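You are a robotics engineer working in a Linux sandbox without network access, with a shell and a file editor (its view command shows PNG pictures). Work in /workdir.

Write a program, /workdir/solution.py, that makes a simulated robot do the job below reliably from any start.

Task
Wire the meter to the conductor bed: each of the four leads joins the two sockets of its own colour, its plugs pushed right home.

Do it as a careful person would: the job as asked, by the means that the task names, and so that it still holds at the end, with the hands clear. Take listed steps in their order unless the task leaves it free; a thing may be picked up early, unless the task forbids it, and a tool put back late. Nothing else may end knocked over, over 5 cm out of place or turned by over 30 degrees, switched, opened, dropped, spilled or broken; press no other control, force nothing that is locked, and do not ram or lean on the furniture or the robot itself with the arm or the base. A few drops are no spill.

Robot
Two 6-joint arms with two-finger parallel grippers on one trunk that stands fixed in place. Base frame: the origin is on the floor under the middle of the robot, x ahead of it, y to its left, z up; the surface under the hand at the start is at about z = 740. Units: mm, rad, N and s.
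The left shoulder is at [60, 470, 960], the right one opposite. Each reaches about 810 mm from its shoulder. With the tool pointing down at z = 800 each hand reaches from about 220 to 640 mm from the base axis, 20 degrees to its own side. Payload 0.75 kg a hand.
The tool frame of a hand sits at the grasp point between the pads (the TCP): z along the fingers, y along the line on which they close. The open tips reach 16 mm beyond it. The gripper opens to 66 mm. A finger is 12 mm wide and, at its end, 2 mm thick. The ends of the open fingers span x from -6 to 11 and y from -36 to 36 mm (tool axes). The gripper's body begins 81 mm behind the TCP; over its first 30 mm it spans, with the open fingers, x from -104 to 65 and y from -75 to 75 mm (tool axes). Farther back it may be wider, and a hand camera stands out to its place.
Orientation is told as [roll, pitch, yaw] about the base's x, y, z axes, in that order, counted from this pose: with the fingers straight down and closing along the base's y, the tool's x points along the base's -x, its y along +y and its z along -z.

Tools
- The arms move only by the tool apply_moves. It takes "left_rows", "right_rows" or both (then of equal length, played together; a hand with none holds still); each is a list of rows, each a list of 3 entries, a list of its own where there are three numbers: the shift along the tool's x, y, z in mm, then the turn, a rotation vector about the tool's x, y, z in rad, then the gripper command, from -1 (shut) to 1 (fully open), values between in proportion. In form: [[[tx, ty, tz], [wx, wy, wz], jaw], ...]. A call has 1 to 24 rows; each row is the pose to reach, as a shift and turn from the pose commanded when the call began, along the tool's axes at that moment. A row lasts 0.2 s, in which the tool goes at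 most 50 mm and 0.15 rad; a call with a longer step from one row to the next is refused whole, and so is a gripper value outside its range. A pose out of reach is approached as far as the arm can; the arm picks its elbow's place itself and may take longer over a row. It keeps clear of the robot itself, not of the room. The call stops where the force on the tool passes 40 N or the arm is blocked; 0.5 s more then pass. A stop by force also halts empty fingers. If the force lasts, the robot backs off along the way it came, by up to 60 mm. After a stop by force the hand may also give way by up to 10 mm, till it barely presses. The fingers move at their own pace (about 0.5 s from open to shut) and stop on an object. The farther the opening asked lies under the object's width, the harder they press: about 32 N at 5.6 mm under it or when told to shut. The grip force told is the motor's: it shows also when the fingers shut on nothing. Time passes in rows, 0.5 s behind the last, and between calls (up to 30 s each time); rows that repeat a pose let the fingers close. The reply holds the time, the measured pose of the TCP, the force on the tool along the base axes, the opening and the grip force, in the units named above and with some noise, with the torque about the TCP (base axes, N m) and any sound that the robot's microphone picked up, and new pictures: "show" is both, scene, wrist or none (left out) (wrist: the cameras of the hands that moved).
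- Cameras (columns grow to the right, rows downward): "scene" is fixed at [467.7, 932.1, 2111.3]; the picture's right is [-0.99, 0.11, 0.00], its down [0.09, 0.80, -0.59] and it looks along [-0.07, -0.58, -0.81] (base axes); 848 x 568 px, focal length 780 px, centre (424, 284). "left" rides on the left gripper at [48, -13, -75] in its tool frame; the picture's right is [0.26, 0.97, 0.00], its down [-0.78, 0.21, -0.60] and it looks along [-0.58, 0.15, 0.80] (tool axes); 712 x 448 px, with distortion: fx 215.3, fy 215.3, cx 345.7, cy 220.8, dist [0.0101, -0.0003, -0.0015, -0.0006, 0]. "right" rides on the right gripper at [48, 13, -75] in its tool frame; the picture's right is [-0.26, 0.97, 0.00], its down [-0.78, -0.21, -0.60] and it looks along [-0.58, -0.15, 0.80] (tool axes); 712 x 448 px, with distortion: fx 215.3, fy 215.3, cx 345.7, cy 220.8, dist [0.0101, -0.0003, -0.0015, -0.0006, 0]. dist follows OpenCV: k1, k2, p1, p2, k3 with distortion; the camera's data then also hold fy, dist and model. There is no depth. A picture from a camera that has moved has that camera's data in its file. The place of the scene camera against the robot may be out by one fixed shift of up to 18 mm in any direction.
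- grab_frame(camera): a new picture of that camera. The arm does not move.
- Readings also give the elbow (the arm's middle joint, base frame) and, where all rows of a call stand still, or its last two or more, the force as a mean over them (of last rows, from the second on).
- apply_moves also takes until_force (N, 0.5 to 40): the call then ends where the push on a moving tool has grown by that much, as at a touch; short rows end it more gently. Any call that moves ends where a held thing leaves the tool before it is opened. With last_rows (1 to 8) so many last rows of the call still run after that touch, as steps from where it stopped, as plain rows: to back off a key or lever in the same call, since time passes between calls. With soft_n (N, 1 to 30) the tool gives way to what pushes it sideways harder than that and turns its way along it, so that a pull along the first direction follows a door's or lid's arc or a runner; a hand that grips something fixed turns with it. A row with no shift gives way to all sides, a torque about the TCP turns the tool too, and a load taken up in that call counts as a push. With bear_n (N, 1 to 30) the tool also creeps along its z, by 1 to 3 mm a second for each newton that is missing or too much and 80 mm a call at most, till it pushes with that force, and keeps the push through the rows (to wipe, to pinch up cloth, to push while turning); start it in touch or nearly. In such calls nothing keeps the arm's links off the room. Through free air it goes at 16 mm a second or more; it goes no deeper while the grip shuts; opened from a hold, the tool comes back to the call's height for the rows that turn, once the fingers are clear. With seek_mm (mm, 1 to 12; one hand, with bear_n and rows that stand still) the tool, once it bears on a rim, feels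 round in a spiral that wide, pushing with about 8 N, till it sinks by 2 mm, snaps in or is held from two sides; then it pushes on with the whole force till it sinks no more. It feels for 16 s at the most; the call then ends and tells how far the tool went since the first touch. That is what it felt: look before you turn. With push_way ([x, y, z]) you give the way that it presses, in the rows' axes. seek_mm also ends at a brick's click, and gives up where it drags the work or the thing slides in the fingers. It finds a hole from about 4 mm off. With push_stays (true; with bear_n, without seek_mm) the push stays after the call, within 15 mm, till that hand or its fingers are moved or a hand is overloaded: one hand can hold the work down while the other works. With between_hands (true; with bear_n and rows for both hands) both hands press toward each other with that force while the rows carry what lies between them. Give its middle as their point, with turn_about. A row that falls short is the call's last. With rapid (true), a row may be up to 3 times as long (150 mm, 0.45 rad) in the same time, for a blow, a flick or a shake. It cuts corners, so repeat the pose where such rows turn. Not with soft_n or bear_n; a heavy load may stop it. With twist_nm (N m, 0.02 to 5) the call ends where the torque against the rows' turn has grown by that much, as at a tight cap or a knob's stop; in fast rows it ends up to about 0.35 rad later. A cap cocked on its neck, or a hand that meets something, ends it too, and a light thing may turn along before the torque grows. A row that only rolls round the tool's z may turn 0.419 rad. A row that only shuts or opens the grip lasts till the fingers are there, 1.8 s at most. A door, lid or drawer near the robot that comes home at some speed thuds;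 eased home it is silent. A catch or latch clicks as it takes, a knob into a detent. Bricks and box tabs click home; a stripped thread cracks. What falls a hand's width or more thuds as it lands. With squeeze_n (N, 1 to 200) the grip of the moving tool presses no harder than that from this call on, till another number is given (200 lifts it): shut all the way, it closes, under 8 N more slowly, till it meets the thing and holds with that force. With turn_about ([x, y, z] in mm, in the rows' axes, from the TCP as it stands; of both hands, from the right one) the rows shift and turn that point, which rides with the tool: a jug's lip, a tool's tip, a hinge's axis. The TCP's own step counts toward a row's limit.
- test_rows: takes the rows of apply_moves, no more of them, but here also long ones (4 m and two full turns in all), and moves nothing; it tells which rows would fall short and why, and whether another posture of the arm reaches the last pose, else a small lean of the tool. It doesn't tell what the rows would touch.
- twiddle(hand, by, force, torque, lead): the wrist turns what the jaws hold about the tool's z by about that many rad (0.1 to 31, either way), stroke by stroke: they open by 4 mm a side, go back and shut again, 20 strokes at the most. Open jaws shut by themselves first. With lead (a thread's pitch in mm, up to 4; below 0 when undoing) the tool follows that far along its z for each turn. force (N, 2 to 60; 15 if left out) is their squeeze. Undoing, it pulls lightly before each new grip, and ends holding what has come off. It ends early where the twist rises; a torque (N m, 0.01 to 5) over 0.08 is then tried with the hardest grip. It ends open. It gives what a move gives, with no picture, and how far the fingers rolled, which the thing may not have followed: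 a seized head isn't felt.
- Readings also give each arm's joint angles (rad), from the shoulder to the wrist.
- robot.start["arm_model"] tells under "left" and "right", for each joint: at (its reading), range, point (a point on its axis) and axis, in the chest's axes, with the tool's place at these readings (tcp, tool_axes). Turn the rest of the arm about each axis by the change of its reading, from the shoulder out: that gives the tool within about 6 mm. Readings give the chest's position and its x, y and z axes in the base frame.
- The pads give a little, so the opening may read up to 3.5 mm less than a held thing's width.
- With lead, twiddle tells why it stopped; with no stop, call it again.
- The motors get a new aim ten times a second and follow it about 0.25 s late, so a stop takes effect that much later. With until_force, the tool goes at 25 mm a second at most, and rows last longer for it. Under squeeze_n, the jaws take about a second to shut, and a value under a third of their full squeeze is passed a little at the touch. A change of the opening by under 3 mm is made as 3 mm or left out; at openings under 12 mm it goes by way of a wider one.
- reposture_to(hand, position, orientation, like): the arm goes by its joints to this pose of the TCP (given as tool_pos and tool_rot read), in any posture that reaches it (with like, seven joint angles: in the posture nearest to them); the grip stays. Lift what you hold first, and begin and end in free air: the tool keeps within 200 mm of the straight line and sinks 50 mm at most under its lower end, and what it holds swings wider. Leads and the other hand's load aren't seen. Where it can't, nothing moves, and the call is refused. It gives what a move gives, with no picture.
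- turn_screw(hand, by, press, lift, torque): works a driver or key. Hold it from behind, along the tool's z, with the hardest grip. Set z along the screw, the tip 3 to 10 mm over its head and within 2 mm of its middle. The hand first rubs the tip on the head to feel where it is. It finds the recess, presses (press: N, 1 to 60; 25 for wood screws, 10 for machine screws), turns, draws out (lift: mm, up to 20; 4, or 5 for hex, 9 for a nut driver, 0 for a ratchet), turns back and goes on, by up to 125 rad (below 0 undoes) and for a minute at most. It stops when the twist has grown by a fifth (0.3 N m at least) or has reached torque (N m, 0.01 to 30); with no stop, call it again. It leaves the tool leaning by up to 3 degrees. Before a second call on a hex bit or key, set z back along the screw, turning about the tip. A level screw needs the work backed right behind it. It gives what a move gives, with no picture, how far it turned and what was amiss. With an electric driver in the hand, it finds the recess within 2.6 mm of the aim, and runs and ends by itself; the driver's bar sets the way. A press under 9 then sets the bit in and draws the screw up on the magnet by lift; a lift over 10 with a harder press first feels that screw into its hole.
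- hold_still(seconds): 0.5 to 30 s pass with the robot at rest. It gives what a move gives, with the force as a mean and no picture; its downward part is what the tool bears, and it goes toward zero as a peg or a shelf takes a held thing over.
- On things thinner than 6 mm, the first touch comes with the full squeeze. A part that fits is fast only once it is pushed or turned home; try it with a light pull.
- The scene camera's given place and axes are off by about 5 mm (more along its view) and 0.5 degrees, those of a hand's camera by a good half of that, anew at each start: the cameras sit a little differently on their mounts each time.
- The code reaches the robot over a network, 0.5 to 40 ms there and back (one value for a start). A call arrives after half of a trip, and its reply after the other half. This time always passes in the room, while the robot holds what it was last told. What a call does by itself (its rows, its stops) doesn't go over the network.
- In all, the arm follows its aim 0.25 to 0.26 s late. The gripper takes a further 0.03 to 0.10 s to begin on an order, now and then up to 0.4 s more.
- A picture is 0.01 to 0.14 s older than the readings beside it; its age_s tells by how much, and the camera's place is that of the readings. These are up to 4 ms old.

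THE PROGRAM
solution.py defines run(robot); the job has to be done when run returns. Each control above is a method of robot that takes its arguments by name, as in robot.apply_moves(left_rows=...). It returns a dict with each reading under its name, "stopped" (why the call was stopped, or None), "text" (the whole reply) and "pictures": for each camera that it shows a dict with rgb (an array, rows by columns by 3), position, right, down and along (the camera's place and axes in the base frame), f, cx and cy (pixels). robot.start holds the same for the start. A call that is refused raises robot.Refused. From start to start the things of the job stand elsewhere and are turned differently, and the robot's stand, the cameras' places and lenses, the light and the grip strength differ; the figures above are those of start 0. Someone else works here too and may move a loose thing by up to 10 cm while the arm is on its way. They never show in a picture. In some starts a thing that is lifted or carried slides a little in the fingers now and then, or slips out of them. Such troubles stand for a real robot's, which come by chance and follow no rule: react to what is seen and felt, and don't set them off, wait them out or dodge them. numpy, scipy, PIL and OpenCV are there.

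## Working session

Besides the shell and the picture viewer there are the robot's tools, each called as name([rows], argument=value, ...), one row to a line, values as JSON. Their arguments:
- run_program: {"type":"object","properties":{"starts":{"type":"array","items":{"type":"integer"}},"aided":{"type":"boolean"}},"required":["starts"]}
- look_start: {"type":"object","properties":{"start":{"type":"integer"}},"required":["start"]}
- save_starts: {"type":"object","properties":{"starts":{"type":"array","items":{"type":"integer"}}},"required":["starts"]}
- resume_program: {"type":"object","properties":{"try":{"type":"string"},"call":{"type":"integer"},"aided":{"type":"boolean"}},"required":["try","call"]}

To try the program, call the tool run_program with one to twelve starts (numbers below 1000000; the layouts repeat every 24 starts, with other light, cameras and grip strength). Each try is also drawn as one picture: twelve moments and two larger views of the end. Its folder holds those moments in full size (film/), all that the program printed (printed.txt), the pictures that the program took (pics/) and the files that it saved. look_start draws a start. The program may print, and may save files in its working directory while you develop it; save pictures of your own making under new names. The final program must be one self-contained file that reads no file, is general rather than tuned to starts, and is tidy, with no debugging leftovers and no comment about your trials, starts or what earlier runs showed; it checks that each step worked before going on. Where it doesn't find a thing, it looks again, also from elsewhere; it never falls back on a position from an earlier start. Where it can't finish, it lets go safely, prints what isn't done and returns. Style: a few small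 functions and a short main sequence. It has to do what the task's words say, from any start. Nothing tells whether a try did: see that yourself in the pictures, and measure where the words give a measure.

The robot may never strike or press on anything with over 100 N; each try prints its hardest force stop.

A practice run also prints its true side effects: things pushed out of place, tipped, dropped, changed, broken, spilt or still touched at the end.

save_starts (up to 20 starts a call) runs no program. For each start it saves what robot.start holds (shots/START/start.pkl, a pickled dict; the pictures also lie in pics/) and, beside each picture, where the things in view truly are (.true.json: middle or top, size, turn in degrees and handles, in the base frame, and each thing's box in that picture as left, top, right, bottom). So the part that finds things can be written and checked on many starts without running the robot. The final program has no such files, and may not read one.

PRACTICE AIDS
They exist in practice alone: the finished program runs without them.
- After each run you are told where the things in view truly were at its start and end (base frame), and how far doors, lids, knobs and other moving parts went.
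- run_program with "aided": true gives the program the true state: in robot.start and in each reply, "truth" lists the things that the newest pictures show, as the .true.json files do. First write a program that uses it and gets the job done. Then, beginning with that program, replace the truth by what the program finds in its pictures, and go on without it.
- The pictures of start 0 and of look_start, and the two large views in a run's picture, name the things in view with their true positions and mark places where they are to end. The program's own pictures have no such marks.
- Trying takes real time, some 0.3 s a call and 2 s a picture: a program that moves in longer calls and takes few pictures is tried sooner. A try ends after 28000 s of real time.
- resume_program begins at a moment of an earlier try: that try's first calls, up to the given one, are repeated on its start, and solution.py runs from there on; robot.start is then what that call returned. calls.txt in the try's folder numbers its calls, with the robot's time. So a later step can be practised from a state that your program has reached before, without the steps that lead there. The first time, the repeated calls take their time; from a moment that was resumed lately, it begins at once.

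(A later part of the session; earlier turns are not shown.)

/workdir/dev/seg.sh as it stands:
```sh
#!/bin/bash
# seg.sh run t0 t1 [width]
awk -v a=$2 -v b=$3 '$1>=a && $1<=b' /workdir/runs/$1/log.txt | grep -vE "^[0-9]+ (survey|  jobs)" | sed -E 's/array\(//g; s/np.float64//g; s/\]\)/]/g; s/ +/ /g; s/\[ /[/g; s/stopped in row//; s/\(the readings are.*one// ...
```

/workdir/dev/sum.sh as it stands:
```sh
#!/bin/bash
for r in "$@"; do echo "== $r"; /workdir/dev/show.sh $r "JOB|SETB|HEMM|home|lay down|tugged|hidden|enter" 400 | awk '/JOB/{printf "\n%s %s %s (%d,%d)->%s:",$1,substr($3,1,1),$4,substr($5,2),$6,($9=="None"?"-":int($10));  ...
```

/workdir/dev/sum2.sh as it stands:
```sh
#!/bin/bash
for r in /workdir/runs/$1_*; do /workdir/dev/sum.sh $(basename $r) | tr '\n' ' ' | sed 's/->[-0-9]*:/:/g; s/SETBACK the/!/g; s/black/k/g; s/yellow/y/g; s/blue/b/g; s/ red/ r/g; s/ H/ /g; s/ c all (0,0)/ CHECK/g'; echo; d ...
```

run_program(starts=[5,12,48,25,55,32,35,43,26,28,30,33], aided=true)

```text
start 5: the program ran to its end; ended at 924 s after 455 calls; force stops 0; side effects: none; picture: runs/026_start5/film.png
truly, at the start (base frame, mm): blue meter lead middle [409.0, 288.0, 743.0]; blue banana plug middle [441.0, 132.0, 746.0], turned 115.0 degrees; blue banana plug middle [491.0, 152.0, 746.0], turned 161.0 degrees; red meter lead middle [343.0, 135.0, 743.0]; red banana plug middle [267.0, -5.0, 746.0], turned 63.0 degrees; red banana plug middle [318.0, -22.0, 746.0], turned 59.0 degrees; black meter lead middle [465.0, -328.0, 743.0]; black banana plug middle [384.0, -197.0, 746.0], turned 14.0 degrees; black banana plug middle [430.0, -170.0, 746.0], turned -101.0 degrees; yellow meter lead middle [350.0, -196.0, 743.0]; yellow banana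 plug middle [372.0, -54.0, 746.0], turned -35.0 degrees; yellow banana plug middle [426.0, -53.0, 746.0], turned -120.0 degrees
truly, at the end (base frame, mm): blue meter lead middle [429.0, -108.0, 786.0]; blue banana plug middle [517.0, -280.0, 782.0], turned -91.0 degrees; blue banana plug middle [517.0, -75.0, 782.0], turned -91.0 degrees; red meter lead middle [442.0, 73.0, 778.0]; red banana plug middle [517.0, 280.0, 782.0], turned -89.0 degrees; red banana plug middle [517.0, 25.0, 782.0], turned 90.0 degrees; black meter lead middle [381.0, -263.0, 764.0]; black banana plug middle [517.0, -380.0, 782.0], turned 89.0 degrees; black banana plug middle [517.0, -125.0, 782.0], turned 116.0 degrees; yellow meter lead middle [428.0, 36.0, 767.0]; yellow banana plug middle [517.0, -25.0, 782.0], turned -95.0 degrees; yellow banana plug middle [517.0, 180.0, 782.0], turned 91.0 degrees

start 12: the program ran to its end; ended at 717 s after 362 calls; force stops 1, the hardest at 40 N; side effects: none; picture: runs/026_start12/film.png
truly, at the start (base frame, mm): blue meter lead middle [327.0, 162.0, 743.0]; blue banana plug middle [319.0, 3.0, 746.0], turned 51.0 degrees; blue banana plug middle [372.0, 10.0, 746.0], turned 176.0 degrees; red meter lead middle [319.0, 291.0, 743.0]; red banana plug middle [264.0, 136.0, 746.0], turned 99.0 degrees; red banana plug middle [310.0, 140.0, 746.0], turned -148.0 degrees; black meter lead middle [474.0, -108.0, 743.0]; black banana plug middle [420.0, 37.0, 746.0], turned -29.0 degrees; black banana plug middle [471.0, 54.0, 746.0], turned -112.0 degrees; yellow meter lead middle [302.0, -259.0, 743.0]; yellow banana plug middle [251.0, -109.0, 746.0], turned -55.0 degrees; yellow banana plug middle [304.0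, -100.0, 746.0], turned -21.0 degrees
truly, at the end (base frame, mm): blue meter lead middle [390.0, -159.0, 757.0]; blue banana plug middle [517.0, -230.0, 782.0], turned -99.0 degrees; blue banana plug middle [517.0, -25.0, 782.0], turned -89.0 degrees; red meter lead middle [398.0, 203.0, 759.0]; red banana plug middle [517.0, 330.0, 782.0], turned -91.0 degrees; red banana plug middle [517.0, 75.0, 782.0], turned 89.0 degrees; black meter lead middle [417.0, -180.0, 768.0]; black banana plug middle [517.0, -75.0, 782.0], turned 90.0 degrees; black banana plug middle [517.0, -330.0, 782.0], turned 90.0 degrees; yellow meter lead middle [370.0, 128.0, 759.0]; yellow banana plug middle [517.0, 230.0, 782.0], turned 94.0 degrees; yellow banana plug middle [517.0, 25.0, 782.0], turned -90.0 degrees

start 48: the program ran to its end; ended at 1220 s after 576 calls; force stops 3, the hardest at 40 N; side effects: none; picture: runs/026_start48/film.png
truly, at the start (base frame, mm): blue meter lead middle [406.0, 169.0, 743.0]; blue banana plug middle [389.0, 11.0, 746.0], turned 97.0 degrees; blue banana plug middle [443.0, 14.0, 746.0], turned 143.0 degrees; red meter lead middle [227.0, 230.0, 743.0]; red banana plug middle [222.0, 70.0, 746.0], turned 69.0 degrees; red banana plug middle [276.0, 78.0, 746.0], turned 88.0 degrees; black meter lead middle [337.0, -324.0, 744.0]; black banana plug middle [412.0, -182.0, 746.0], turned 54.0 degrees; black banana plug middle [453.0, -215.0, 746.0], turned -171.0 degrees; yellow meter lead middle [335.0, -230.0, 744.0]; yellow banana plug middle [249.0, -94.0, 746.0], turned -153.0 degrees; yellow banana plug middle [300.0, -77.0, 746.0], turned -158.0 degrees
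truly, at the end (base frame, mm): blue meter lead middle [418.0, -78.0, 764.0]; blue banana plug middle [517.0, -25.0, 782.0], turned 91.0 degrees; blue banana plug middle [517.0, -230.0, 782.0], turned 113.0 degrees; red meter lead middle [421.0, 217.0, 766.0]; red banana plug middle [517.0, 75.0, 782.0], turned -91.0 degrees; red banana plug middle [517.0, 330.0, 782.0], turned -91.0 degrees; black meter lead middle [375.0, -202.0, 757.0]; black banana plug middle [517.0, -75.0, 782.0], turned 110.0 degrees; black banana plug middle [517.0, -330.0, 782.0], turned 92.0 degrees; yellow meter lead middle [417.0, 89.0, 768.0]; yellow banana plug middle [517.0, 25.0, 782.0], turned -90.0 degrees; yellow banana plug middle [517.0, 230.0, 782.0], turned 112.0 degrees

start 25: the program ran to its end; ended at 817 s after 403 calls; force stops 0; side effects: none; picture: runs/026_start25/film.png
truly, at the start (base frame, mm): blue meter lead middle [289.0, 219.0, 747.0]; blue banana plug middle [351.0, 75.0, 746.0], turned -44.0 degrees; blue banana plug middle [396.0, 104.0, 746.0], turned 179.0 degrees; red meter lead middle [333.0, 288.0, 743.0]; red banana plug middle [246.0, 155.0, 746.0], turned 38.0 degrees; red banana plug middle [295.0, 134.0, 746.0], turned 131.0 degrees; black meter lead middle [433.0, -275.0, 743.0]; black banana plug middle [353.0, -148.0, 746.0], turned -3.0 degrees; black banana plug middle [397.0, -117.0, 746.0], turned -102.0 degrees; yellow meter lead middle [234.0, -146.0, 743.0]; yellow banana plug middle [247.0, 13.0, 746.0], turned -78.0 degrees; yellow banana plug middle [299.0, -1.0, 746.0], turned -44.0 degrees
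truly, at the end (base frame, mm): blue meter lead middle [386.0, 3.0, 761.0]; blue banana plug middle [467.0, -180.0, 782.0], turned 121.0 degrees; blue banana plug middle [467.0, 25.0, 782.0], turned -101.0 degrees; red meter lead middle [395.0, 215.0, 770.0]; red banana plug middle [467.0, 380.0, 782.0], turned -94.0 degrees; red banana plug middle [467.0, 125.0, 782.0], turned -89.0 degrees; black meter lead middle [328.0, -136.0, 760.0]; black banana plug middle [467.0, -25.0, 782.0], turned 114.0 degrees; black banana plug middle [467.0, -280.0, 782.0], turned -91.0 degrees; yellow meter lead middle [320.0, 176.0, 758.0]; yellow banana plug middle [467.0, 280.0, 782.0], turned -109.0 degrees; yellow banana plug middle [467.0, 75.0, 782.0], turned -115.0 degrees

start 55: the program ran to its end; ended at 644 s after 323 calls; force stops 0; side effects: none; picture: runs/026_start55/film.png
truly, at the start (base frame, mm): blue meter lead middle [382.0, 238.0, 743.0]; blue banana plug middle [378.0, 79.0, 746.0], turned 102.0 degrees; blue banana plug middle [431.0, 87.0, 746.0], turned 147.0 degrees; red meter lead middle [240.0, 301.0, 743.0]; red banana plug middle [246.0, 142.0, 746.0], turned 93.0 degrees; red banana plug middle [299.0, 153.0, 746.0], turned 90.0 degrees; black meter lead middle [395.0, -286.0, 743.0]; black banana plug middle [398.0, -127.0, 746.0], turned -56.0 degrees; black banana plug middle [451.0, -137.0, 746.0], turned -144.0 degrees; yellow meter lead middle [276.0, -152.0, 743.0]; yellow banana plug middle [333.0, -4.0, 746.0], turned -95.0 degrees; yellow banana plug middle [379.0, -31.0, 746.0], turned -61.0 degrees
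truly, at the end (base frame, mm): blue meter lead middle [401.0, -65.0, 760.0]; blue banana plug middle [517.0, -230.0, 782.0], turned 123.0 degrees; blue banana plug middle [517.0, -25.0, 782.0], turned 90.0 degrees; red meter lead middle [397.0, 203.0, 759.0]; red banana plug middle [517.0, 330.0, 782.0], turned -90.0 degrees; red banana plug middle [517.0, 75.0, 782.0], turned -171.0 degrees; black meter lead middle [376.0, -203.0, 756.0]; black banana plug middle [517.0, -75.0, 782.0], turned 175.0 degrees; black banana plug middle [517.0, -330.0, 782.0], turned 94.0 degrees; yellow meter lead middle [402.0, 102.0, 758.0]; yellow banana plug middle [517.0, 25.0, 782.0], turned -90.0 degrees; yellow banana plug middle [517.0, 230.0, 782.0], turned -90.0 degrees

start 32: the program ran to its end; ended at 740 s after 350 calls; force stops 2, the hardest at 40 N; side effects: none; picture: runs/026_start32/film.png
truly, at the start (base frame, mm): blue meter lead middle [335.0, 156.0, 743.0]; blue banana plug middle [390.0, 7.0, 746.0], turned 106.0 degrees; blue banana plug middle [439.0, 34.0, 746.0], turned 130.0 degrees; red meter lead middle [331.0, 214.0, 745.0]; red banana plug middle [255.0, 70.0, 746.0], turned -108.0 degrees; red banana plug middle [298.0, 64.0, 746.0], turned -112.0 degrees; black meter lead middle [488.0, -305.0, 743.0]; black banana plug middle [454.0, -164.0, 746.0], turned 20.0 degrees; black banana plug middle [505.0, -144.0, 746.0], turned -151.0 degrees; yellow meter lead middle [348.0, -280.0, 743.0]; yellow banana plug middle [256.0, -151.0, 746.0], turned -38.0 degrees; yellow banana plug middle [304.0, -128.0, 746.0], turned -4.0 degrees
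truly, at the end (base frame, mm): blue meter lead middle [398.0, -68.0, 760.0]; blue banana plug middle [517.0, -230.0, 782.0], turned -92.0 degrees; blue banana plug middle [517.0, -25.0, 782.0], turned 91.0 degrees; red meter lead middle [400.0, 203.0, 759.0]; red banana plug middle [517.0, 330.0, 782.0], turned -90.0 degrees; red banana plug middle [517.0, 75.0, 782.0], turned 91.0 degrees; black meter lead middle [378.0, -224.0, 764.0]; black banana plug middle [517.0, -330.0, 782.0], turned -89.0 degrees; black banana plug middle [517.0, -75.0, 782.0], turned 87.0 degrees; yellow meter lead middle [402.0, 101.0, 761.0]; yellow banana plug middle [517.0, 25.0, 782.0], turned -90.0 degrees; yellow banana plug middle [517.0, 230.0, 782.0], turned -90.0 degrees

start 35: the program ran to its end; ended at 759 s after 373 calls; force stops 0; side effects: none; picture: runs/026_start35/film.png
truly, at the start (base frame, mm): blue meter lead middle [401.0, 219.0, 743.0]; blue banana plug middle [465.0, 73.0, 746.0], turned 19.0 degrees; blue banana plug middle [510.0, 103.0, 746.0], turned -167.0 degrees; red meter lead middle [375.0, 210.0, 745.0]; red banana plug middle [272.0, 88.0, 746.0], turned -36.0 degrees; red banana plug middle [316.0, 63.0, 746.0], turned -23.0 degrees; black meter lead middle [515.0, -270.0, 783.0]; black banana plug middle [407.0, -174.0, 746.0], turned -140.0 degrees; black banana plug middle [451.0, -142.0, 746.0], turned 23.0 degrees; yellow meter lead middle [339.0, -199.0, 743.0]; yellow banana plug middle [339.0, -40.0, 746.0], turned -87.0 degrees; yellow banana plug middle [392.0, -50.0, 746.0], turned -37.0 degrees
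truly, at the end (base frame, mm): blue meter lead middle [425.0, -103.0, 765.0]; blue banana plug middle [517.0, -75.0, 782.0], turned 90.0 degrees; blue banana plug middle [517.0, -280.0, 782.0], turned -91.0 degrees; red meter lead middle [430.0, 131.0, 760.0]; red banana plug middle [517.0, 25.0, 782.0], turned 95.0 degrees; red banana plug middle [517.0, 280.0, 782.0], turned -95.0 degrees; black meter lead middle [411.0, -252.0, 758.0]; black banana plug middle [517.0, -380.0, 782.0], turned 91.0 degrees; black banana plug middle [517.0, -125.0, 782.0], turned -91.0 degrees; yellow meter lead middle [374.0, 54.0, 759.0]; yellow banana plug middle [517.0, 180.0, 782.0], turned -92.0 degrees; yellow banana plug middle [517.0, -25.0, 782.0], turned -94.0 degrees

start 43: the program ran to its end; ended at 886 s after 445 calls; force stops 0; side effects: none; picture: runs/026_start43/film.png
truly, at the start (base frame, mm): blue meter lead middle [363.0, 361.0, 743.0]; blue banana plug middle [291.0, 215.0, 746.0], turned -109.0 degrees; blue banana plug middle [361.0, 202.0, 746.0], turned -7.0 degrees; red meter lead middle [288.0, 295.0, 743.0]; red banana plug middle [266.0, 138.0, 746.0], turned 25.0 degrees; red banana plug middle [320.0, 139.0, 746.0], turned 162.0 degrees; black meter lead middle [446.0, -228.0, 743.0]; black banana plug middle [387.0, -95.0, 746.0], turned 1.0 degrees; black banana plug middle [432.0, -66.0, 746.0], turned -115.0 degrees; yellow meter lead middle [331.0, -109.0, 743.0]; yellow banana plug middle [242.0, 16.0, 746.0], turned -24.0 degrees; yellow banana plug middle [286.0, 47.0, 746.0], turned -22.0 degrees
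truly, at the end (base frame, mm): blue meter lead middle [338.0, -26.0, 760.0]; blue banana plug middle [467.0, 75.0, 782.0], turned 110.0 degrees; blue banana plug middle [467.0, -130.0, 782.0], turned -166.0 degrees; red meter lead middle [344.0, 297.0, 767.0]; red banana plug middle [467.0, 430.0, 782.0], turned -91.0 degrees; red banana plug middle [467.0, 175.0, 782.0], turned 90.0 degrees; black meter lead middle [348.0, -107.0, 762.0]; black banana plug middle [467.0, 25.0, 782.0], turned -101.0 degrees; yellow meter lead middle [320.0, 213.0, 765.0]; yellow banana plug middle [467.0, 330.0, 782.0], turned 90.0 degrees; yellow banana plug middle [467.0, 125.0, 782.0], turned 96.0 degrees

start 26: the program ran to its end; ended at 1422 s after 705 calls; force stops 10, the hardest at 40 N; side effects: none; picture: runs/026_start26/film.png
truly, at the start (base frame, mm): blue meter lead middle [362.0, 174.0, 743.0]; blue banana plug middle [391.0, 20.0, 746.0], turned 3.0 degrees; blue banana plug middle [444.0, 35.0, 746.0], turned 110.0 degrees; red meter lead middle [310.0, 139.0, 743.0]; red banana plug middle [230.0, 1.0, 746.0], turned -19.0 degrees; red banana plug middle [280.0, -16.0, 746.0], turned -13.0 degrees; black meter lead middle [419.0, -278.0, 743.0]; black banana plug middle [360.0, -130.0, 746.0], turned -33.0 degrees; black banana plug middle [412.0, -119.0, 746.0], turned -121.0 degrees; yellow meter lead middle [303.0, -247.0, 743.0]; yellow banana plug middle [244.0, -99.0, 746.0], turned -52.0 degrees; yellow banana plug middle [297.0, -88.0, 746.0], turned -18.0 degrees
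truly, at the end (base frame, mm): blue meter lead middle [424.0, -51.0, 766.0]; blue banana plug middle [517.0, -230.0, 782.0], turned -93.0 degrees; blue banana plug middle [517.0, -25.0, 782.0], turned 89.0 degrees; red meter lead middle [419.0, 138.0, 769.0]; red banana plug middle [517.0, 330.0, 782.0], turned 91.0 degrees; red banana plug middle [517.0, 75.0, 782.0], turned 91.0 degrees; black meter lead middle [376.0, -200.0, 757.0]; black banana plug middle [517.0, -75.0, 782.0], turned -146.0 degrees; black banana plug middle [517.0, -330.0, 782.0], turned 95.0 degrees; yellow meter lead middle [387.0, 127.0, 763.0]; yellow banana plug middle [517.0, 25.0, 782.0], turned -91.0 degrees; yellow banana plug middle [517.0, 230.0, 782.0], turned 92.0 degrees
Not done: the black lead has only 1 of its 2 plugs pushed home.

start 28: the program ran to its end; ended at 942 s after 448 calls; force stops 3, the hardest at 40 N; side effects: none; picture: runs/026_start28/film.png
truly, at the start (base frame, mm): blue meter lead middle [402.0, 112.0, 743.0]; blue banana plug middle [378.0, -46.0, 746.0], turned 95.0 degrees; blue banana plug middle [432.0, -45.0, 746.0], turned 140.0 degrees; red meter lead middle [252.0, 223.0, 743.0]; red banana plug middle [299.0, 71.0, 746.0], turned 113.0 degrees; red banana plug middle [347.0, 95.0, 746.0], turned 105.0 degrees; black meter lead middle [415.0, -274.0, 743.0]; black banana plug middle [372.0, -124.0, 746.0], turned -165.0 degrees; black banana plug middle [424.0, -112.0, 746.0], turned -17.0 degrees; yellow meter lead middle [359.0, -335.0, 743.0]; yellow banana plug middle [264.0, -207.0, 746.0], turned -96.0 degrees; yellow banana plug middle [312.0, -184.0, 746.0], turned 114.0 degrees
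truly, at the end (base frame, mm): blue meter lead middle [432.0, -147.0, 765.0]; blue banana plug middle [517.0, -75.0, 782.0], turned 80.0 degrees; blue banana plug middle [517.0, -280.0, 782.0], turned -99.0 degrees; red meter lead middle [375.0, 153.0, 759.0]; red banana plug middle [517.0, 25.0, 782.0], turned 90.0 degrees; red banana plug middle [517.0, 280.0, 782.0], turned -90.0 degrees; black meter lead middle [423.0, -232.0, 761.0]; black banana plug middle [517.0, -125.0, 782.0], turned -87.0 degrees; black banana plug middle [517.0, -380.0, 782.0], turned -89.0 degrees; yellow meter lead middle [444.0, 5.0, 779.0]; yellow banana plug middle [517.0, -25.0, 782.0], turned -91.0 degrees; yellow banana plug middle [517.0, 180.0, 782.0], turned 91.0 degrees

start 30: the program ran to its end; ended at 869 s after 432 calls; force stops 2, the hardest at 46 N; side effects: none; picture: runs/026_start30/film.png
truly, at the start (base frame, mm): blue meter lead middle [369.0, 154.0, 743.0]; blue banana plug middle [345.0, -6.0, 746.0], turned 44.0 degrees; blue banana plug middle [395.0, 13.0, 746.0], turned -173.0 degrees; red meter lead middle [393.0, 325.0, 743.0]; red banana plug middle [342.0, 174.0, 746.0], turned 172.0 degrees; red banana plug middle [395.0, 166.0, 746.0], turned 96.0 degrees; black meter lead middle [484.0, -193.0, 743.0]; black banana plug middle [412.0, -68.0, 746.0], turned 15.0 degrees; black banana plug middle [454.0, -33.0, 746.0], turned -108.0 degrees; yellow meter lead middle [249.0, -266.0, 743.0]; yellow banana plug middle [242.0, -107.0, 746.0], turned -71.0 degrees; yellow banana plug middle [296.0, -114.0, 746.0], turned -37.0 degrees
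truly, at the end (base frame, mm): blue meter lead middle [387.0, -128.0, 762.0]; blue banana plug middle [517.0, -230.0, 782.0], turned -91.0 degrees; blue banana plug middle [517.0, -25.0, 782.0], turned 89.0 degrees; red meter lead middle [375.0, 204.0, 757.0]; red banana plug middle [517.0, 75.0, 782.0], turned 91.0 degrees; red banana plug middle [517.0, 330.0, 782.0], turned -88.0 degrees; black meter lead middle [381.0, -177.0, 757.0]; black banana plug middle [517.0, -75.0, 782.0], turned 145.0 degrees; black banana plug middle [517.0, -330.0, 782.0], turned 154.0 degrees; yellow meter lead middle [388.0, 128.0, 759.0]; yellow banana plug middle [517.0, 25.0, 782.0], turned -91.0 degrees; yellow banana plug middle [517.0, 230.0, 782.0], turned -98.0 degrees

start 33: the program ran to its end; ended at 963 s after 469 calls; force stops 5, the hardest at 40 N; side effects: none; picture: runs/026_start33/film.png
truly, at the start (base frame, mm): blue meter lead middle [500.0, 289.0, 743.0]; blue banana plug middle [450.0, 162.0, 746.0], turned -13.0 degrees; blue banana plug middle [492.0, 128.0, 746.0], turned 132.0 degrees; red meter lead middle [244.0, 251.0, 743.0]; red banana plug middle [253.0, 92.0, 746.0], turned 94.0 degrees; red banana plug middle [306.0, 104.0, 746.0], turned 91.0 degrees; black meter lead middle [483.0, -148.0, 743.0]; black banana plug middle [414.0, -16.0, 746.0], turned 2.0 degrees; black banana plug middle [460.0, 13.0, 746.0], turned -108.0 degrees; yellow meter lead middle [259.0, -225.0, 743.0]; yellow banana plug middle [237.0, -67.0, 746.0], turned -66.0 degrees; yellow banana plug middle [291.0, -69.0, 746.0], turned -32.0 degrees
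truly, at the end (base frame, mm): blue meter lead middle [415.0, -88.0, 766.0]; blue banana plug middle [517.0, -25.0, 782.0], turned 89.0 degrees; blue banana plug middle [517.0, -230.0, 782.0], turned -90.0 degrees; red meter lead middle [397.0, 202.0, 759.0]; red banana plug middle [517.0, 330.0, 782.0], turned -106.0 degrees; red banana plug middle [517.0, 75.0, 782.0], turned -106.0 degrees; black meter lead middle [376.0, -196.0, 756.0]; black banana plug middle [517.0, -75.0, 782.0], turned 122.0 degrees; black banana plug middle [517.0, -330.0, 782.0], turned 90.0 degrees; yellow meter lead middle [417.0, 74.0, 769.0]; yellow banana plug middle [517.0, 25.0, 782.0], turned 96.0 degrees; yellow banana plug middle [517.0, 230.0, 782.0], turned -95.0 degrees
```

```bash
cd /workdir && cp dev/main.py dev/main_026.py && dev/sum2.sh 026; grep -c . runs/026_start26/log.txt; grep -nE "STOP|SETBACK" runs/026_start26/log.txt | cut -c1-140
```

```text
== 026_start12  56 l r (275,137): e e T 130 r b (324,-12): e T 188 r b (453,-50): e T 232 r k (477,66): lay 270 l r (319,61): e T 321 r k (287,24): e F T 398 r k (425,55): e T 447 r y (332,-99): e T 499 r y (360,-161): lay 524 l y (365,19): e T 572 CHECK: F F F F F F F F 
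== 026_start25  56 l r (238,149): e T 118 l b (393,96): e e T 178 l y (245,21): e T 236 r k (393,-110): ! thing was lost from sight; 268 l y (352,-26): e T 320 l r (284,152): EM tug 373 r b (349,61): ! plug has shifted in the fingers; 419 l r (468,151): EM tug 461 l r (343,86): e T 508 r b (323,3): e T 556 r k (360,-142): e T 606 r k (443,-102): EM tug 639 r k (362,-90): e T 680 CHECK: F F F F F F F F 
== 026_start26  56 l r (238,13): e F T 139 r k (416,-116): e F T 224 l b (456,44): e T 277 l r (288,-4): e T 331 r y (249,-97): e T 388 l y (423,-8): e F T 461 r k (378,-239): e T 515 r b (403,-59): lay 546 r b (351,-82): e T 591 CHECK: F F F F F F F F F F F 793 CHECK: F F F F F F F F F F F 1000 CHECK: F F F F F F F F F F F 1214 CHECK: F F F F F F F F F F F 
== 026_start28  56 l r (304,58): e T 118 l r (371,96): e T 172 r b (439,-45): lay 209 r b (324,-86): e T 266 r y (265,-199): EM tug 313 r y (302,-111): e F T 395 r k (429,-107): e F T 474 r y (374,-135): lay 507 l y (334,12): e T 560 r k (415,-72): ! plug is not where it was seen; 580 r k (432,44): ! plug is not where it was seen; 600 r k (432,44): ! plug is not where it was seen; 620 r b (487,-6): EM tug 658 r b (394,-15): e T 701 l k (418,45): EM ! fingers missed the cord; 734 r k (419,44): e F T 800 CHECK: F F F F F F F F 
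== 026_start30  56 l r (333,158): e T 119 l r (484,158): e e e T 206 r b (436,-70): lay 245 r y (242,-112): e T 299 r b (401,-149): e T 349 r y (294,-272): lay 380 l y (350,-74): e T 435 r k (462,-26): lay 479 l b (452,-44): EM tug 539 l b (250,26): e F T 617 r k (439,-74): e T 665 r k (371,101): e F T 730 CHECK: F F F F F F F F 
== 026_start32  57 l r (257,72): e T 123 r k (511,-155): EM tug 184 r k (444,-62): e T 244 l b (448,13): e T 300 l r (283,105): e T 356 r b (402,-47): e T 409 r y (262,-158): e T 459 l y (423,-88): e T 515 r k (571,-150): EM tug 552 r k (464,-256): e T 595 CHECK: F F F F F F F F 
== 026_start33  55 l r (250,71): e T 121 l r (292,85): e T 172 r k (462,11): lay 216 r y (246,-69): e T 268 l b (494,115): EM SETBACK no piece of the cord can be gripped; 301 r k (425,-24): e F F T 395 r k (341,44): e T 453 l y (366,-113): e T 510 l b (446,145): ! thing was lost from sight; 536 l b (475,106): EM tug 578 l b (327,36): e F F F F 669 l b (516,85): EM tug 704 r b (381,11): e F 764 r b (449,-136): e F T 822 CHECK: F F F T F F F F 
== 026_start35  56 l r (267,71): e T 117 l r (317,45): e e T 184 r k (454,-135): EM tug 249 l b (517,87): lay 287 r k (301,-122): e T 352 r k (465,-175): e T 407 r y (396,-40): e T 453 l y (346,37): e T 505 r b (481,41): e T 557 r b (347,-69): e F T 619 CHECK: F F F F F F F F 
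== 026_start43  54 l r (267,124): e T 120 l y (239,39): e T 179 r k (432,-45): ! plug has shifted in the fingers; 230 r k (385,-3): e T 276 r k (380,-57): e e T 346 l y (406,92): e T 396 l b (289,203): e e T 455 l r (335,162): EM tug 498 l r (272,59): e F T 566 l b (441,65): EM tug 625 r b (448,70): EM tug 668 l b (435,150): EM tug 701 r b (396,-93): e T 749 CHECK: F F F F F F F F 
== 026_start48  57 l r (231,62): e T 120 l r (317,-4): e T 177 r k (461,-198): e T 232 l b (453,18): EM tug 277 r k (413,-188): e T 325 r y (252,-72): e F T 393 l y (443,49): ! move was stopped; 437 l b (316,19): e F T 501 r b (500,-24): EM tug 543 l b (513,-21): EM ! fingers missed the cord; 573 l y (447,22): e T 624 r b (513,-22): EM ! place is out of reach; 644 l b (527,-10): EM ! fingers missed the cord; 705 r b (539,-11): EM tug 748 r b (508,-50): EM ! fingers missed the cord; hidden b [516.4 12.8 746.2] [1. 0. 0.] 184; 812 r b (586,12): EM ! fingers missed the cord; hidden b [492.95 11.88 746.2 ] [0.99 -0.13 -; 873 l b (562,2): EM tug 912 r b (467,-52): ! move was stopped; 971 l b (471,-50): EM tug 1014 r b (340,-102): e F T 1079 CHECK: F F F F F F F F 
== 026_start5  56 l r (265,-3): e T 119 l r (344,62): e F T 194 r k (431,-159): lay 241 r k (318,-91): e T 289 r y (441,-49): ! move was stopped; 319 r k (417,-205): e T 374 r y (370,-38): e T 422 l y (457,-40): ! move was stopped; 454 r y (491,-69): lay 485 l y (376,-75): e T 539 l b (503,147): EM tug 579 r b (420,92): ! move was stopped; 608 l b (521,164): EM tug 647 r b (386,15): e T 698 r b (387,116): ! move was stopped; 740 r b (437,-175): e T 784 CHECK: F F F F F F F F 
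== 026_start55  56 l r (249,124): e T 119 r k (469,-148): e T 177 r y (333,3): e T 230 l y (397,-27): e T 288 r k (404,-220): e T 335 l b (438,70): e T 389 l r (298,148): e T 436 l b (381,59): lay 464 r b (390,-52): e T 505 CHECK: F F F F F F F F 
393
198:639 STOP stopped in row 9 (right hand): the force on the tool passed its limit at 40 N (the readings are from after the stop); the comma
203:658 STOP stopped in row 4 (right hand): the force on the tool passed its limit at 40 N (the readings are from after the stop); the comma
208:677 STOP stopped in row 5 (right hand): the force on the tool passed its limit at 40 N (the readings are from after the stop); the comma
251:845 STOP stopped in row 4 (right hand): the force on the tool passed its limit at 40 N (the readings are from after the stop); the comma
256:866 STOP stopped in row 14 (right hand): the force on the tool passed its limit at 40 N (the readings are from after the stop); the comm
261:886 STOP stopped in row 10 (right hand): the force on the tool passed its limit at 40 N (the readings are from after the stop); the comm
266:905 STOP stopped in row 8 (right hand): the force on the tool passed its limit at 40 N (the readings are from after the stop); the comma
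356:1264 STOP stopped in row 14 (right hand): the force on the tool passed its limit at 40 N (the readings are from after the stop); the com
361:1282 STOP stopped in row 3 (right hand): the force on the tool passed its limit at 40 N (the readings are from after the stop); the comm
366:1301 STOP stopped in row 4 (right hand): the force on the tool passed its limit at 40 N (the readings are from after the stop); the comm
```

```bash
cd /workdir && grep -E "inspect right black" runs/026_start26/log.txt | sed -E 's/array\(//g; s/ +/ /g' | cut -c1-200 | head -24; echo; dev/seg.sh 026_start5 289 325 240; echo;  dev/seg.sh 026_start5 422 450 240; echo;  dev/seg.sh 026_start5 579 605 240; echo; dev/seg.sh 026_start5 698 735 240; grep "inspect right black" runs/026_start43/log.txt | tail -3 | cut -c1-220
```

```text
31 inspect right black [ 512.9 -331.93 781.88] seated None ring ([ 521.6 , -334.69, 783.79]), [ 1. , -0.05, -0.02]), [ 1. , 0.98, -0.12])) 
36 inspect right black [527.31 -84.19 786.21] seated None ring ([525.39, -77.72, 786.22]), [ 1. , -0.01, 0.01]), [ 1. , 1. , -0.14])) 
197 inspect right black [ 522.35 -332.56 784.87] seated [ 517.15 -332.48 783.48 -0.02 0.02 8.19 0.96 0.85] ring None ([511.0, -330.0, 781.0], 91, 98.0)
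216 inspect right black [ 525.34 -332.64 783.6 ] seated [ 523.02 -332.32 784.69 -0.01 0. 0.86 0.96 0.91] ring None ([517.0, -330.0, 782.0], 90, 88.0)
508 inspect right black [524.77 -78.98 784.61] seated [523.69 -78.74 784.32 -0.02 0. 2.11 0.94 0.91] ring None ([517.0, -75.0, 782.0], 90, -85.0)
592 inspect right black [ 523.89 -332.33 784.69] seated [ 523.09 -332.23 784.49 -0.02 0. 1.95 0.9 0.89] ring None ([517.0, -330.0, 782.0], 90, 90.0)
606 inspect right black [ 525.04 -332.27 784.5 ] seated [ 521.81 -331.96 784.35 -0.02 0. 3.34 0.88 0.88] ring None ([517.0, -330.0, 782.0], 90, 90.0)
624 inspect right black [525.79 -78.78 784.32] seated [522.98 -78.27 785.72 -0.01 0.01 5.05 0.86 0.85] ring None ([517.0, -75.0, 782.0], 90, -100.0)
645 inspect right black [528.03 -78.33 785.77] seated [522.94 -78.49 785.3 -0.03 0.01 5.33 0.86 0.9 ] ring None ([517.0, -75.0, 782.0], 91, -129.0)
663 inspect right black [528.27 -78.64 785.34] seated [523.82 -78.23 785.9 -0.03 0. 3.46 0.86 0.88] ring None ([517.0, -75.0, 782.0], 90, -96.0)
682 inspect right black [527.28 -78.33 785.91] seated [522.89 -78.18 785.93 -0.04 0.01 4.76 0.84 0.9 ] ring None ([517.0, -75.0, 782.0], 91, -117.0)
704 inspect right black [527.65 -78.34 785.96] seated [523.63 -78.35 785.9 -0.03 0.01 3.97 0.86 0.92] ring None ([517.0, -75.0, 782.0], 90, -123.0)
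800 inspect right black [ 525.16 -332.02 784.36] seated [ 523.26 -331.84 784.61 -0.02 0.01 1.83 0.9 0.85] ring None ([517.0, -330.0, 782.0], 90, 90.0)
813 inspect right black [ 525.09 -331.87 784.62] seated [ 521.44 -332.04 784.2 -0.02 0.01 3.64 0.9 0.88] ring None ([517.0, -330.0, 782.0], 90, 93.0)
832 inspect right black [527.6 -78.46 785.92] seated [523.23 -78.39 785.63 -0.03 0. 4.63 0.88 0.9 ] ring None ([517.0, -75.0, 782.0], 90, -123.0)
850 inspect right black [527.86 -78.52 785.65] seated [522.46 -78.33 785.66 -0.03 0.01 5.3 0.8 0.88] ring None ([517.0, -75.0, 782.0], 91, -154.0)
871 inspect right black [527.76 -78.48 785.72] seated [524.39 -78.4 785.34 -0.02 0.01 3.84 0.88 0.89] ring None ([517.0, -75.0, 782.0], 90, -61.0)
891 inspect right black [528.23 -78.49 785.38] seated [523.71 -78.69 785.1 -0.02 0.01 4.75 0.88 0.91] ring None ([517.0, -75.0, 782.0], 90, -73.0)
910 inspect right black [528.45 -78.81 785.14] seated [524.56 -78.4 785.76 -0.03 0.01 2.56 0.92 0.88] ring None ([517.0, -75.0, 782.0], 90, -110.0)
1006 inspect right black [ 525.08 -332.1 784.22] seated [ 521.62 -332. 783.94 -0.02 0.01 4.5 0.9 0.85] ring None ([517.0, -330.0, 782.0], 90, 92.0)
1019 inspect right black [ 526.12 -332.08 783.98] seated [ 521.45 -331.66 784.24 -0.02 0.01 3.83 0.88 0.84] ring None ([517.0, -330.0, 782.0], 90, 97.0)
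1038 inspect right black [527.12 -78.47 785.79] seated [524.04 -78.6 785.24 -0.03 0.01 4.44 0.92 0.89] ring None ([517.0, -75.0, 782.0], 90, -112.0)
1059 inspect right black [528.47 -78.73 785.29] seated [523.46 -78.32 785.62 -0.03 0.01 4.37 0.9 0.86] ring None ([517.0, -75.0, 782.0], 91, -133.0)
1081 inspect right black [527.83 -78.46 785.65] seated [522.92 -78.24 785.25 -0.03 0. 5. 0.92 0.9 ] ring None ([517.0, -75.0, 782.0], 91, -139.0)

289 STATE [('blu', 441, 132, 746), ('blu', 491, 152, 746), ('red', 517, 280, 782), ('red', 517, 25, 782), ('bla', 387, -179, 746), ('bla', 517, -125, 782), ('yel', 372, -54, 746), ('yel', 426, -53, 746)]
289 JOB right yellow [441.94 -49.67 746.2 ] -> [522.4 -24.79 785.55]
299 again 60 [([430.66, -42.36, 749.07], 90, [1. , 0.95, 0.12, 1.32])] ([426.0, -53.0, 746.0], 90, 0.0)
299 grip 10.0 [22. -10.] room 16 0.11
301 again 24 [([429.38, -47. , 750.84], 89, [0.98, 0.94, 0. , 1.29])] ([426.0, -53.0, 746.0], 90, 0.0)
303 down 2.5 [-0.96 -0.02 -0.67] [-2.7, -3.6, 8.8]
304 shut [-0.96 0.98 -1.37] 11.5 33.4
307 STOP  3 (right hand): the held thing left the tool [425.9 -75.6 821.3]
307 SETBACK the move was stopped
319 STATE [('blu', 441, 132, 746), ('blu', 491, 152, 746), ('red', 517, 280, 782), ('red', 517, 25, 782), ('bla', 409, -218, 746), ('bla', 517, -125, 782), ('yel', 372, -54, 746), ('yel', 423, -53, 746)]
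319 JOB right black [417.01 -205.59 746.2 ] -> [516.86 -380.04 782.08]

422 STATE [('blu', 441, 132, 746), ('blu', 491, 152, 746), ('red', 517, 280, 782), ('red', 517, 25, 782), ('bla', 517, -380, 782), ('bla', 517, -125, 782), ('yel', 517, -25, 782), ('yel', 451, -54, 746)]
422 JOB left yellow [457.85 -40.55 746.2 ] -> [522.31 170.91 787.11]
434 again 60 [([452.9 , -59.29, 752.74], 43, [1. , 0.97, 0. , 1.36])] ([451.0, -54.0, 746.0], 90, -47.0)
434 grip 30.0 [22. -30.] room 31 0.0
435 again 24 [([450.35, -60.9 , 752.23], 42, [1. , 0.97, 0. , 1.34])] ([451.0, -54.0, 746.0], 90, -47.0)
437 down 2.5 [1.62 -1.04 2.34] [-8.5, 19.0, 7.7]
440 down 0.66 [0.62 -2.14 0.84] [1.4, -2.9, 5.5]
442 shut [1.32 -3.24 3.74] 8.8 32.8
443 STOP  3 (left hand): the held thing left the tool [423. -74.5 769.4]
443 SETBACK the move was stopped

579 STATE [('blu', 403, 91, 750), ('blu', 509, 148, 746), ('red', 517, 280, 782), ('red', 517, 25, 782), ('bla', 517, -380, 782), ('bla', 517, -125, 782), ('yel', 517, -25, 782), ('yel', 517, 180, 782)]
579 JOB right blue [420.03 92.14 746.2 ] -> [520.72 -74.24 785.67]
587 again 60 [([408.46, 94.72, 754.59], 21, [0.96, 1. , 0.5 , 1.34])] ([403.0, 91.0, 750.0], 92, -71.0)
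587 grip 10.0 [22. 10.] room 51 0.5
589 again 24 [([407.45, 93.67, 754.42], 21, [0.96, 1. , 0.5 , 1.31])] ([403.0, 91.0, 750.0], 92, -71.0)
591 down 2.5 [1.14 -0.49 -2.91] [-1.6, -0.8, 4.5]
592 down 5.5 [1.34 0.61 -3.41] [1.1, 1.4, 6.2]
593 shut [1.44 0.41 -3.91] 11.5 33.1
596 STOP  4 (right hand): the held thing left the tool [380.5 79.4 819. ]
596 SETBACK the move was stopped

698 STATE [('blu', 376, 91, 750), ('blu', 517, -75, 782), ('red', 517, 280, 782), ('red', 517, 25, 782), ('bla', 517, -380, 782), ('bla', 517, -125, 782), ('yel', 517, -25, 782), ('yel', 517, 180, 782)]
698 JOB right blue [387.39 116.18 746.2 ] -> [519.48 -280.15 783.33]
702 again 60 [([379.38, 99.43, 753.47], 84, [0.87, 0.89, 0.35, 1.24])] ([376.0, 91.0, 750.0], 86, -2.0)
702 grip 0.0 [22. 0.] room 36 0.35
704 again 24 [([378.64, 98.17, 754.85], 84, [0.85, 0.89, 0.35, 1.2 ])] ([376.0, 91.0, 750.0], 86, -2.0)
706 down 2.5 [1.82 -0.99 0.23] [-1.2, -2.8, 7.8]
708 shut [2.12 -1.29 -0.27] 11.5 33.4
710 held [16.78 -0.4 -2.85 0.07 0.02 0.92 0.81] 11.5 0.0
716 sight 45 0 ring None None None tip-ring None [0. 0.06 -0.04] ([442.0, -239.0, 789.0], 90, -86.0)
718 sight 45 14 ring None None None tip-ring None [0. 0.06 -0.04] ([442.0, -240.0, 784.0], 89, -86.0)
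719 sight 45 24 ring None None None tip-ring None [0. 0.06 -0.04] ([445.0, -241.0, 782.0], 89, -87.0)
721 STOP  7 (right hand): the arm was blocked [421.1 -237.6 808.7]
721 SETBACK the move was stopped
339 inspect right black [ 466.05 -225.69  784.78] seated [ 467.19 -224.16  784.21   -0.04   -0.      2.63    0.86    0.97] ring None ([467.0, -230.0, 782.0], 90, 1.0)
751 inspect right black [ 469.83 -224.26  784.21] seated [ 467.75 -226.2   784.81   -0.08    0.      3.02    0.86    0.94] ring None ([467.0, -230.0, 782.0], 90, 14.0)
765 inspect right black [ 470.76 -226.42  784.82] seated [ 468.35 -226.37  784.8    -0.06    0.01    3.18    0.9     0.99] ring None ([467.0, -230.0, 782.0], 90, -121.0)
```

```bash
cd /workdir && cat dev/state.sh; dev/state.sh 026_start48 200 1080 | cut -c1-200; dev/seg.sh 026_start48 501 1014 200 | grep -vE "STATE|sight|press|enter|inspect|held|home|down"
```

```text
#!/bin/bash
awk -v a=${2:-0} -v b=${3:-9999} '$1>=a && $1<=b' /workdir/runs/$1/log.txt | grep STATE | sed "s/[(',]//g; s/ 746)/;/g; s/ 782)/*;/g; s/STATE//" | cut -c1-200
232  [blu 389 11; blu 443 14; red 517 75*; red 517 330*; bla 406 -191; bla 517 -330*; yel 250 -94; yel 300 -77;]
277  [blu 316 27; blu 443 14; red 517 75*; red 517 330*; bla 406 -191; bla 517 -330*; yel 250 -94; yel 300 -77;]
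325  [blu 316 27; blu 443 14; red 517 75*; red 517 330*; bla 517 -75*; bla 517 -330*; yel 250 -94; yel 300 -77;]
393  [blu 316 27; blu 443 14; red 517 75*; red 517 330*; bla 517 -75*; bla 517 -330*; yel 517 25*; yel 427 29;]
437  [blu 315 27; blu 446 13; red 517 75*; red 517 330*; bla 517 -75*; bla 517 -330*; yel 516 25*; yel 419 66;]
501  [blu 517 -25*; blu 492 -16; red 517 75*; red 517 330*; bla 517 -75*; bla 517 -330*; yel 516 25*; yel 434 33;]
543  [blu 516 -25*; blu 504 -15; red 517 75*; red 517 330*; bla 517 -75*; bla 517 -330*; yel 516 25*; yel 436 25;]
573  [blu 516 -25*; blu 504 -15; red 517 75*; red 517 330*; bla 517 -75*; bla 517 -330*; yel 516 25*; yel 436 25;]
624  [blu 516 -25*; blu 507 -16; red 517 75*; red 517 330*; bla 517 -75*; bla 517 -330*; yel 516 25*; yel 517 230*;]
644  [blu 516 -25*; red 517 75*; red 517 330*; bla 517 -75*; bla 517 -330*; yel 516 25*; yel 517 230*;]
678  [blu 516 -25*; red 517 75*; red 517 330*; bla 517 -75*; bla 517 -330*; yel 516 25*; yel 517 230*;]
748  [blu 516 -25*; blu 502 -43; red 517 75*; red 517 330*; bla 517 -75*; bla 517 -330*; yel 516 25*; yel 517 230*;]
783  [blu 516 -25*; red 517 75*; red 517 330*; bla 517 -75*; bla 517 -330*; yel 516 25*; yel 517 230*;]
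844  [blu 516 -25*; blu 502 -43; red 517 75*; red 517 330*; bla 517 -75*; bla 517 -330*; yel 516 25*; yel 517 230*;]
912  [blu 516 -25*; blu 462 -45 747) red 517 75*; red 517 330*; bla 517 -75*; bla 517 -330*; yel 516 25*; yel 517 230*;]
942  [blu 516 -25*; blu 468 -44; red 517 75*; red 517 330*; bla 517 -75*; bla 517 -330*; yel 516 25*; yel 517 230*;]
1014  [blu 516 -25*; blu 339 -95 747) red 517 75*; red 517 330*; bla 517 -75*; bla 517 -330*; yel 516 25*; yel 517 230*;]
1079  [blu 516 -25*; blu 517 -230*; red 517 75*; red 517 330*; bla 517 -75*; bla 517 -330*; yel 516 25*; yel 517 230*;]
501 JOB right blue [500.09 -24.25 746.2 ] -> [520.41 -217.03 787.19]
510 again 60 [([491.66, -4.86, 752.08], -57, [1. , 1. , 0. , 1.36])] ([492.0, -16.0, 746.0], 90, 36.0)
510 grip 87.64 [22. 30.] room -4 0.0
510 HEMMED
519 piece 18 [(93, [385.28, -0.35, 746.2 ], [0.79, -0.61, -0. ], [0.79, 0. ], (0.38))]
524 again 24 [([378.3 , 10.35, 746.2 ], 142, [1., 0.]), ([405.28, -10.35, 746.2 ], -38, [1., 0.]), ([347.07, 28.5 , 746.2 ], 150, [1. , 0.31]), ([376.51, 11.5 , 746.2 ], -30, [1. , 0.31])] ([492.0, -1
528 shut [0.99 -3.4 0.66] 2.2 8.4
528 tug [491.66 -4.86 752.08] [371.01 13.6 757.64] 122.18 [278.04 -10. 862.18] [278.04 19.53 765.64]
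533 tugged 2.2 ([504.0, -14.0, 747.0], 90, 46.0)
543 JOB left blue [513.85 -21.9 746.2 ] -> None
547 again 60 [([509.23, -19.05, 748.21], -43, [1. , 1. , 0.5 , 1.35])] ([504.0, -15.0, 746.0], 90, 49.0)
547 grip 66.63 [22. 10.] room -4 0.5
547 HEMMED
552 piece 28 [(98, [381.85, -14. , 746.2 ], [0.87, -0.5 , -0. ], [0.88, 0. ], (0.38))]
556 again 24 [([329.42, 17.01, 746.2 ], 158, [1., 0.]), ([360.84, 3.99, 746.2 ], -23, [1., 0.]), ([351.42, 7.01, 746.2 ], 158, [1., 0.]), ([382.84, -6.01, 746.2 ], -23, [1., 0.])] ([504.0, -15.0, 746.
558 again 24 [([331.42, 17.01, 746.2 ], 158, [1., 0.]), ([362.84, 3.99, 746.2 ], -23, [1., 0.]), ([345.42, 11.01, 746.2 ], 158, [1., 0.]), ([376.84, -2.01, 746.2 ], -23, [1., 0.])] ([504.0, -15.0, 746
562 shut [-1.76 -2.43 0.36] 0.0 33.4
562 SETBACK the fingers missed the cord
573 JOB left yellow [447.1 22.78 746.2 ] -> [522.79 230.15 783.63]
577 again 60 [([445.4 , 23.64, 746.11], -4, [1. , 0.95, 0.43, 1.35])] ([436.0, 25.0, 746.0], 90, -95.0)
577 grip 15.46 [22. -10.] room 13 0.43
579 again 24 [([444.05, 24.39, 746.79], -4, [0.96, 0.98, 0.37, 1.3 ])] ([436.0, 25.0, 746.0], 90, -96.0)
582 shut [1.97 -2.35 0.36] 11.5 32.6
624 JOB right blue [513.24 -22.74 746.2 ] -> [520.41 -217.03 787.19]
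624 HEMMED
633 piece 30 [(102, [364.12, 28.8 , 746.2 ], [-0.79, 0.61, 0. ], [0.89, 0. ], (0.38))]
633 SETBACK the place is out of reach
644 JOB left blue [527.76 -10.4 746.2 ] -> None
652 again 60 [([511.59, -21.08, 747.21], -44, [1. , 1. , 0.5 , 1.35])] ([507.0, -16.0, 746.0], 90, -136.0)
652 grip 71.03 [22. 10.] room -5 0.5
652 HEMMED
657 piece 32 [(93, [387.84, -9.56, 746.2 ], [0.87, -0.5 , -0. ], [0.86, 0. ], (0.38))]
661 again 24 [([364.4 , 13.44, 746.2 ], 150, [1., 0.]), ([393.84, -3.56, 746.2 ], -30, [1., 0.]), ([376.4 , 5.44, 746.2 ], 150, [1., 0.]), ([405.84, -11.56, 746.2 ], -30, [1., 0.])] ([507.0, -16.0, 74
662 again 24 [([380.4 , -0.56, 746.2 ], 150, [1. , 0.19]), ([409.84, -17.56, 746.2 ], -30, [1. , 0.19]), ([356.4 , 15.44, 746.2 ], 150, [1., 0.]), ([385.84, -1.56, 746.2 ], -30, [1., 0.])] ([507.0, -1
667 shut [-2.47 -4.4 0.46] 0.5 8.3
667 SETBACK the fingers missed the cord
705 JOB right blue [539.02 -11.13 746.2 ] -> [520.41 -217.03 787.19]
712 again 60 [([505.52, -3.65, 752.13], -43, [1. , 1. , 0.5 , 1.27])] ([507.0, -16.0, 746.0], 90, -136.0)
712 grip 84.93 [22. 20.] room -7 0.5
712 HEMMED
721 piece 26 [(110, [378.44, 94.86, 746.2 ], [0.92, -0.38, -0. ], [0.91, 0. ], (0.38))]
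726 again 24 [([357.02, 103.87, 746.2 ], 158, [0.99, 0. ]), ([388.44, 90.86, 746.2 ], -23, [0.99, 0. ]), ([367.02, 99.87, 746.2 ], 158, [0.98, 0. ]), ([398.44, 86.86, 746.2 ], -23, [0.98, 0. ])] ([507
731 shut [-3.46 -5.39 0.46] 3.1 11.7
731 tug [505.52 -3.65 752.13] [359.76 102.59 757.64] 180.45 [274.57 -37.04 920.45] [274.57 33.28 765.64]
738 tugged 3.1 ([480.0, -19.0, 747.0], 90, -104.0)
748 JOB right blue [508.64 -50.79 746.2 ] -> [520.41 -217.03 787.19]
756 again 60 [([505.75, -34.23, 752.56], -45, [0.81, 0.88, 0.29, 1.16])] ([502.0, -43.0, 746.0], 90, 51.0)
756 grip 69.85 [22. 20.] room -2 0.28
756 HEMMED
761 piece 28 [(97, [404.26, 8.03, 746.2 ], [0.87, -0.5 , -0. ], [0.88, 0. ], (0.13))]
766 again 24 [([361.52, 24.55, 746.2 ], 135, [0.98, 0. ]), ([385.56, 0.51, 746.2 ], -45, [0.98, 0. ]), ([353.52, 32.55, 746.2 ], 135, [0.97, 0. ]), ([377.56, 8.51, 746.2 ], -45, [0.97, 0. ])] ([502.0,
767 again 24 [([367.52, 20.55, 746.2 ], 135, [0.98, 0. ]), ([391.56, -3.49, 746.2 ], -45, [0.98, 0. ]), ([374.05, 10.88, 746.2 ], 142, [0.95, 0.19]), ([401.02, -9.82, 746.2 ], -38, [0.95, 0.19])] ([51
773 shut [1.34 1.19 2.31] 0.0 10.2
773 SETBACK the fingers missed the cord
812 hidden blue [516.4 12.8 746.2] [1. 0. 0.] 184
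812 JOB right blue [586.4 12.8 746.2] -> [520.41 -217.03 787.19]
812 HEMMED
822 piece 28 [(155, [405.76, 6.32, 746.2 ], [0.87, -0.5 , -0. ], [0.89, 0. ], (0.13))]
826 again 24 [([363.02, 22.84, 746.2 ], 135, [0.98, 0.19]), ([387.06, -1.2 , 746.2 ], -45, [0.98, 0.19]), ([355.02, 30.84, 746.2 ], 135, [0.97, 0.19]), ([379.06, 6.8 , 746.2 ], -45, [0.97, 0.19])] ([5
827 again 24 [([378.31, 7.32, 746.2 ], 150, [1., 0.]), ([407.76, -9.68, 746.2 ], -30, [1., 0.]), ([369.02, 20.84, 746.2 ], 135, [0.98, 0. ]), ([393.06, -3.2 , 746.2 ], -45, [0.98, 0. ])] ([502.0, -43.
833 shut [3.24 0.61 1.41] 0.0 30.4
833 SETBACK the fingers missed the cord
873 hidden blue [492.95 11.88 746.2 ] [0.99 -0.13 -0. ] 182
873 JOB left blue [562.36 2.74 746.2 ] -> None
873 HEMMED
885 piece 38 [(94, [441.53, 16.76, 746.2 ], [0.5 , -0.87, -0. ], [0.78, 0. ], (0.38))]
891 again 24 [([406.68, 68.97, 746.2 ], 127, [0.99, 0. ]), ([427.38, 42. , 746.2 ], -53, [0.99, 0. ]), ([420.53, 52.21, 746.2 ], 120, [0.99, 0. ]), ([437.53, 22.76, 746.2 ], -60, [0.99, 0.06])] ([502.
896 shut [-6.12 -7.27 0.76] 3.1 11.9
896 tug [562.36 2.74 746.2 ] [427.42 40.27 757.64] 300.52 [270. 21.96 960. ] [270. 176.33 765.64]
902 tugged 3.1 ([463.0, -45.0, 748.0], 83, 2.0)
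912 JOB right blue [467.08 -52.35 746.2 ] -> [520.41 -217.03 787.19]
920 again 60 [([460.68, -32.28, 751.66], -58, [0.87, 0.93, 0.32, 1.23])] ([462.0, -45.0, 747.0], 90, 31.0)
920 grip 46.00 [22. 20.] room 6 0.32
922 again 24 [([460.83, -34.84, 750.34], -59, [0.85, 0.9 , 0.32, 1.2 ])] ([461.0, -45.0, 746.0], 90, 29.0)
929 shut [2.54 1.28 3.61] 10.3 33.1
931 SETBACK the move was stopped
971 JOB left blue [471.77 -50.43 746.2 ] -> None
981 again 60 [([471.01, -50.39, 746.6 ], -61, [0.81, 0.86, 0.38, 1.15]), ([496.85, -45.68, 757.68], -166, [0.61, 0.77, 0. , 1.01])] ([468.0, -44.0, 746.0], 90, 28.0)
981 grip 59.45 [22. 0.] room -5 0.37
981 HEMMED
986 piece 38 [(48, [435.77, 13.71, 746.2 ], [0.5 , -0.87, -0. ], [0.84, 0. ], (0.38))]
992 again 24 [([410.76, 64.14, 746.2 ], 112, [1., 0.]), ([423.78, 32.73, 746.2 ], -68, [1., 0.]), ([422.77, 35.16, 746.2 ], 120, [1. , 0.06]), ([439.77, 5.71, 746.2 ], -60, [1. , 0.18])] ([468.0, -44.
993 again 24 [([422.77, 35.16, 746.2 ], 120, [1. , 0.18]), ([439.77, 5.71, 746.2 ], -60, [1. , 0.36]), ([430.77, 21.16, 746.2 ], 120, [1. , 0.69]), ([447.77, -8.29, 746.2 ], -60, [1. , 1.07])] ([468.0
998 shut [-5.06 -4.42 0.66] 3.4 13.7
998 tug [471.01 -50.39 746.6 ] [429.66 23.22 757.64] 85.13 [290. 21.96 830. ] [290. 25.56 765.64]
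1004 tugged 3.4 ([331.0, -38.0, 747.0], 87, -58.0)
1014 JOB right blue [340.89 -102.54 746.2 ] -> [520.41 -217.03 787.19]
```

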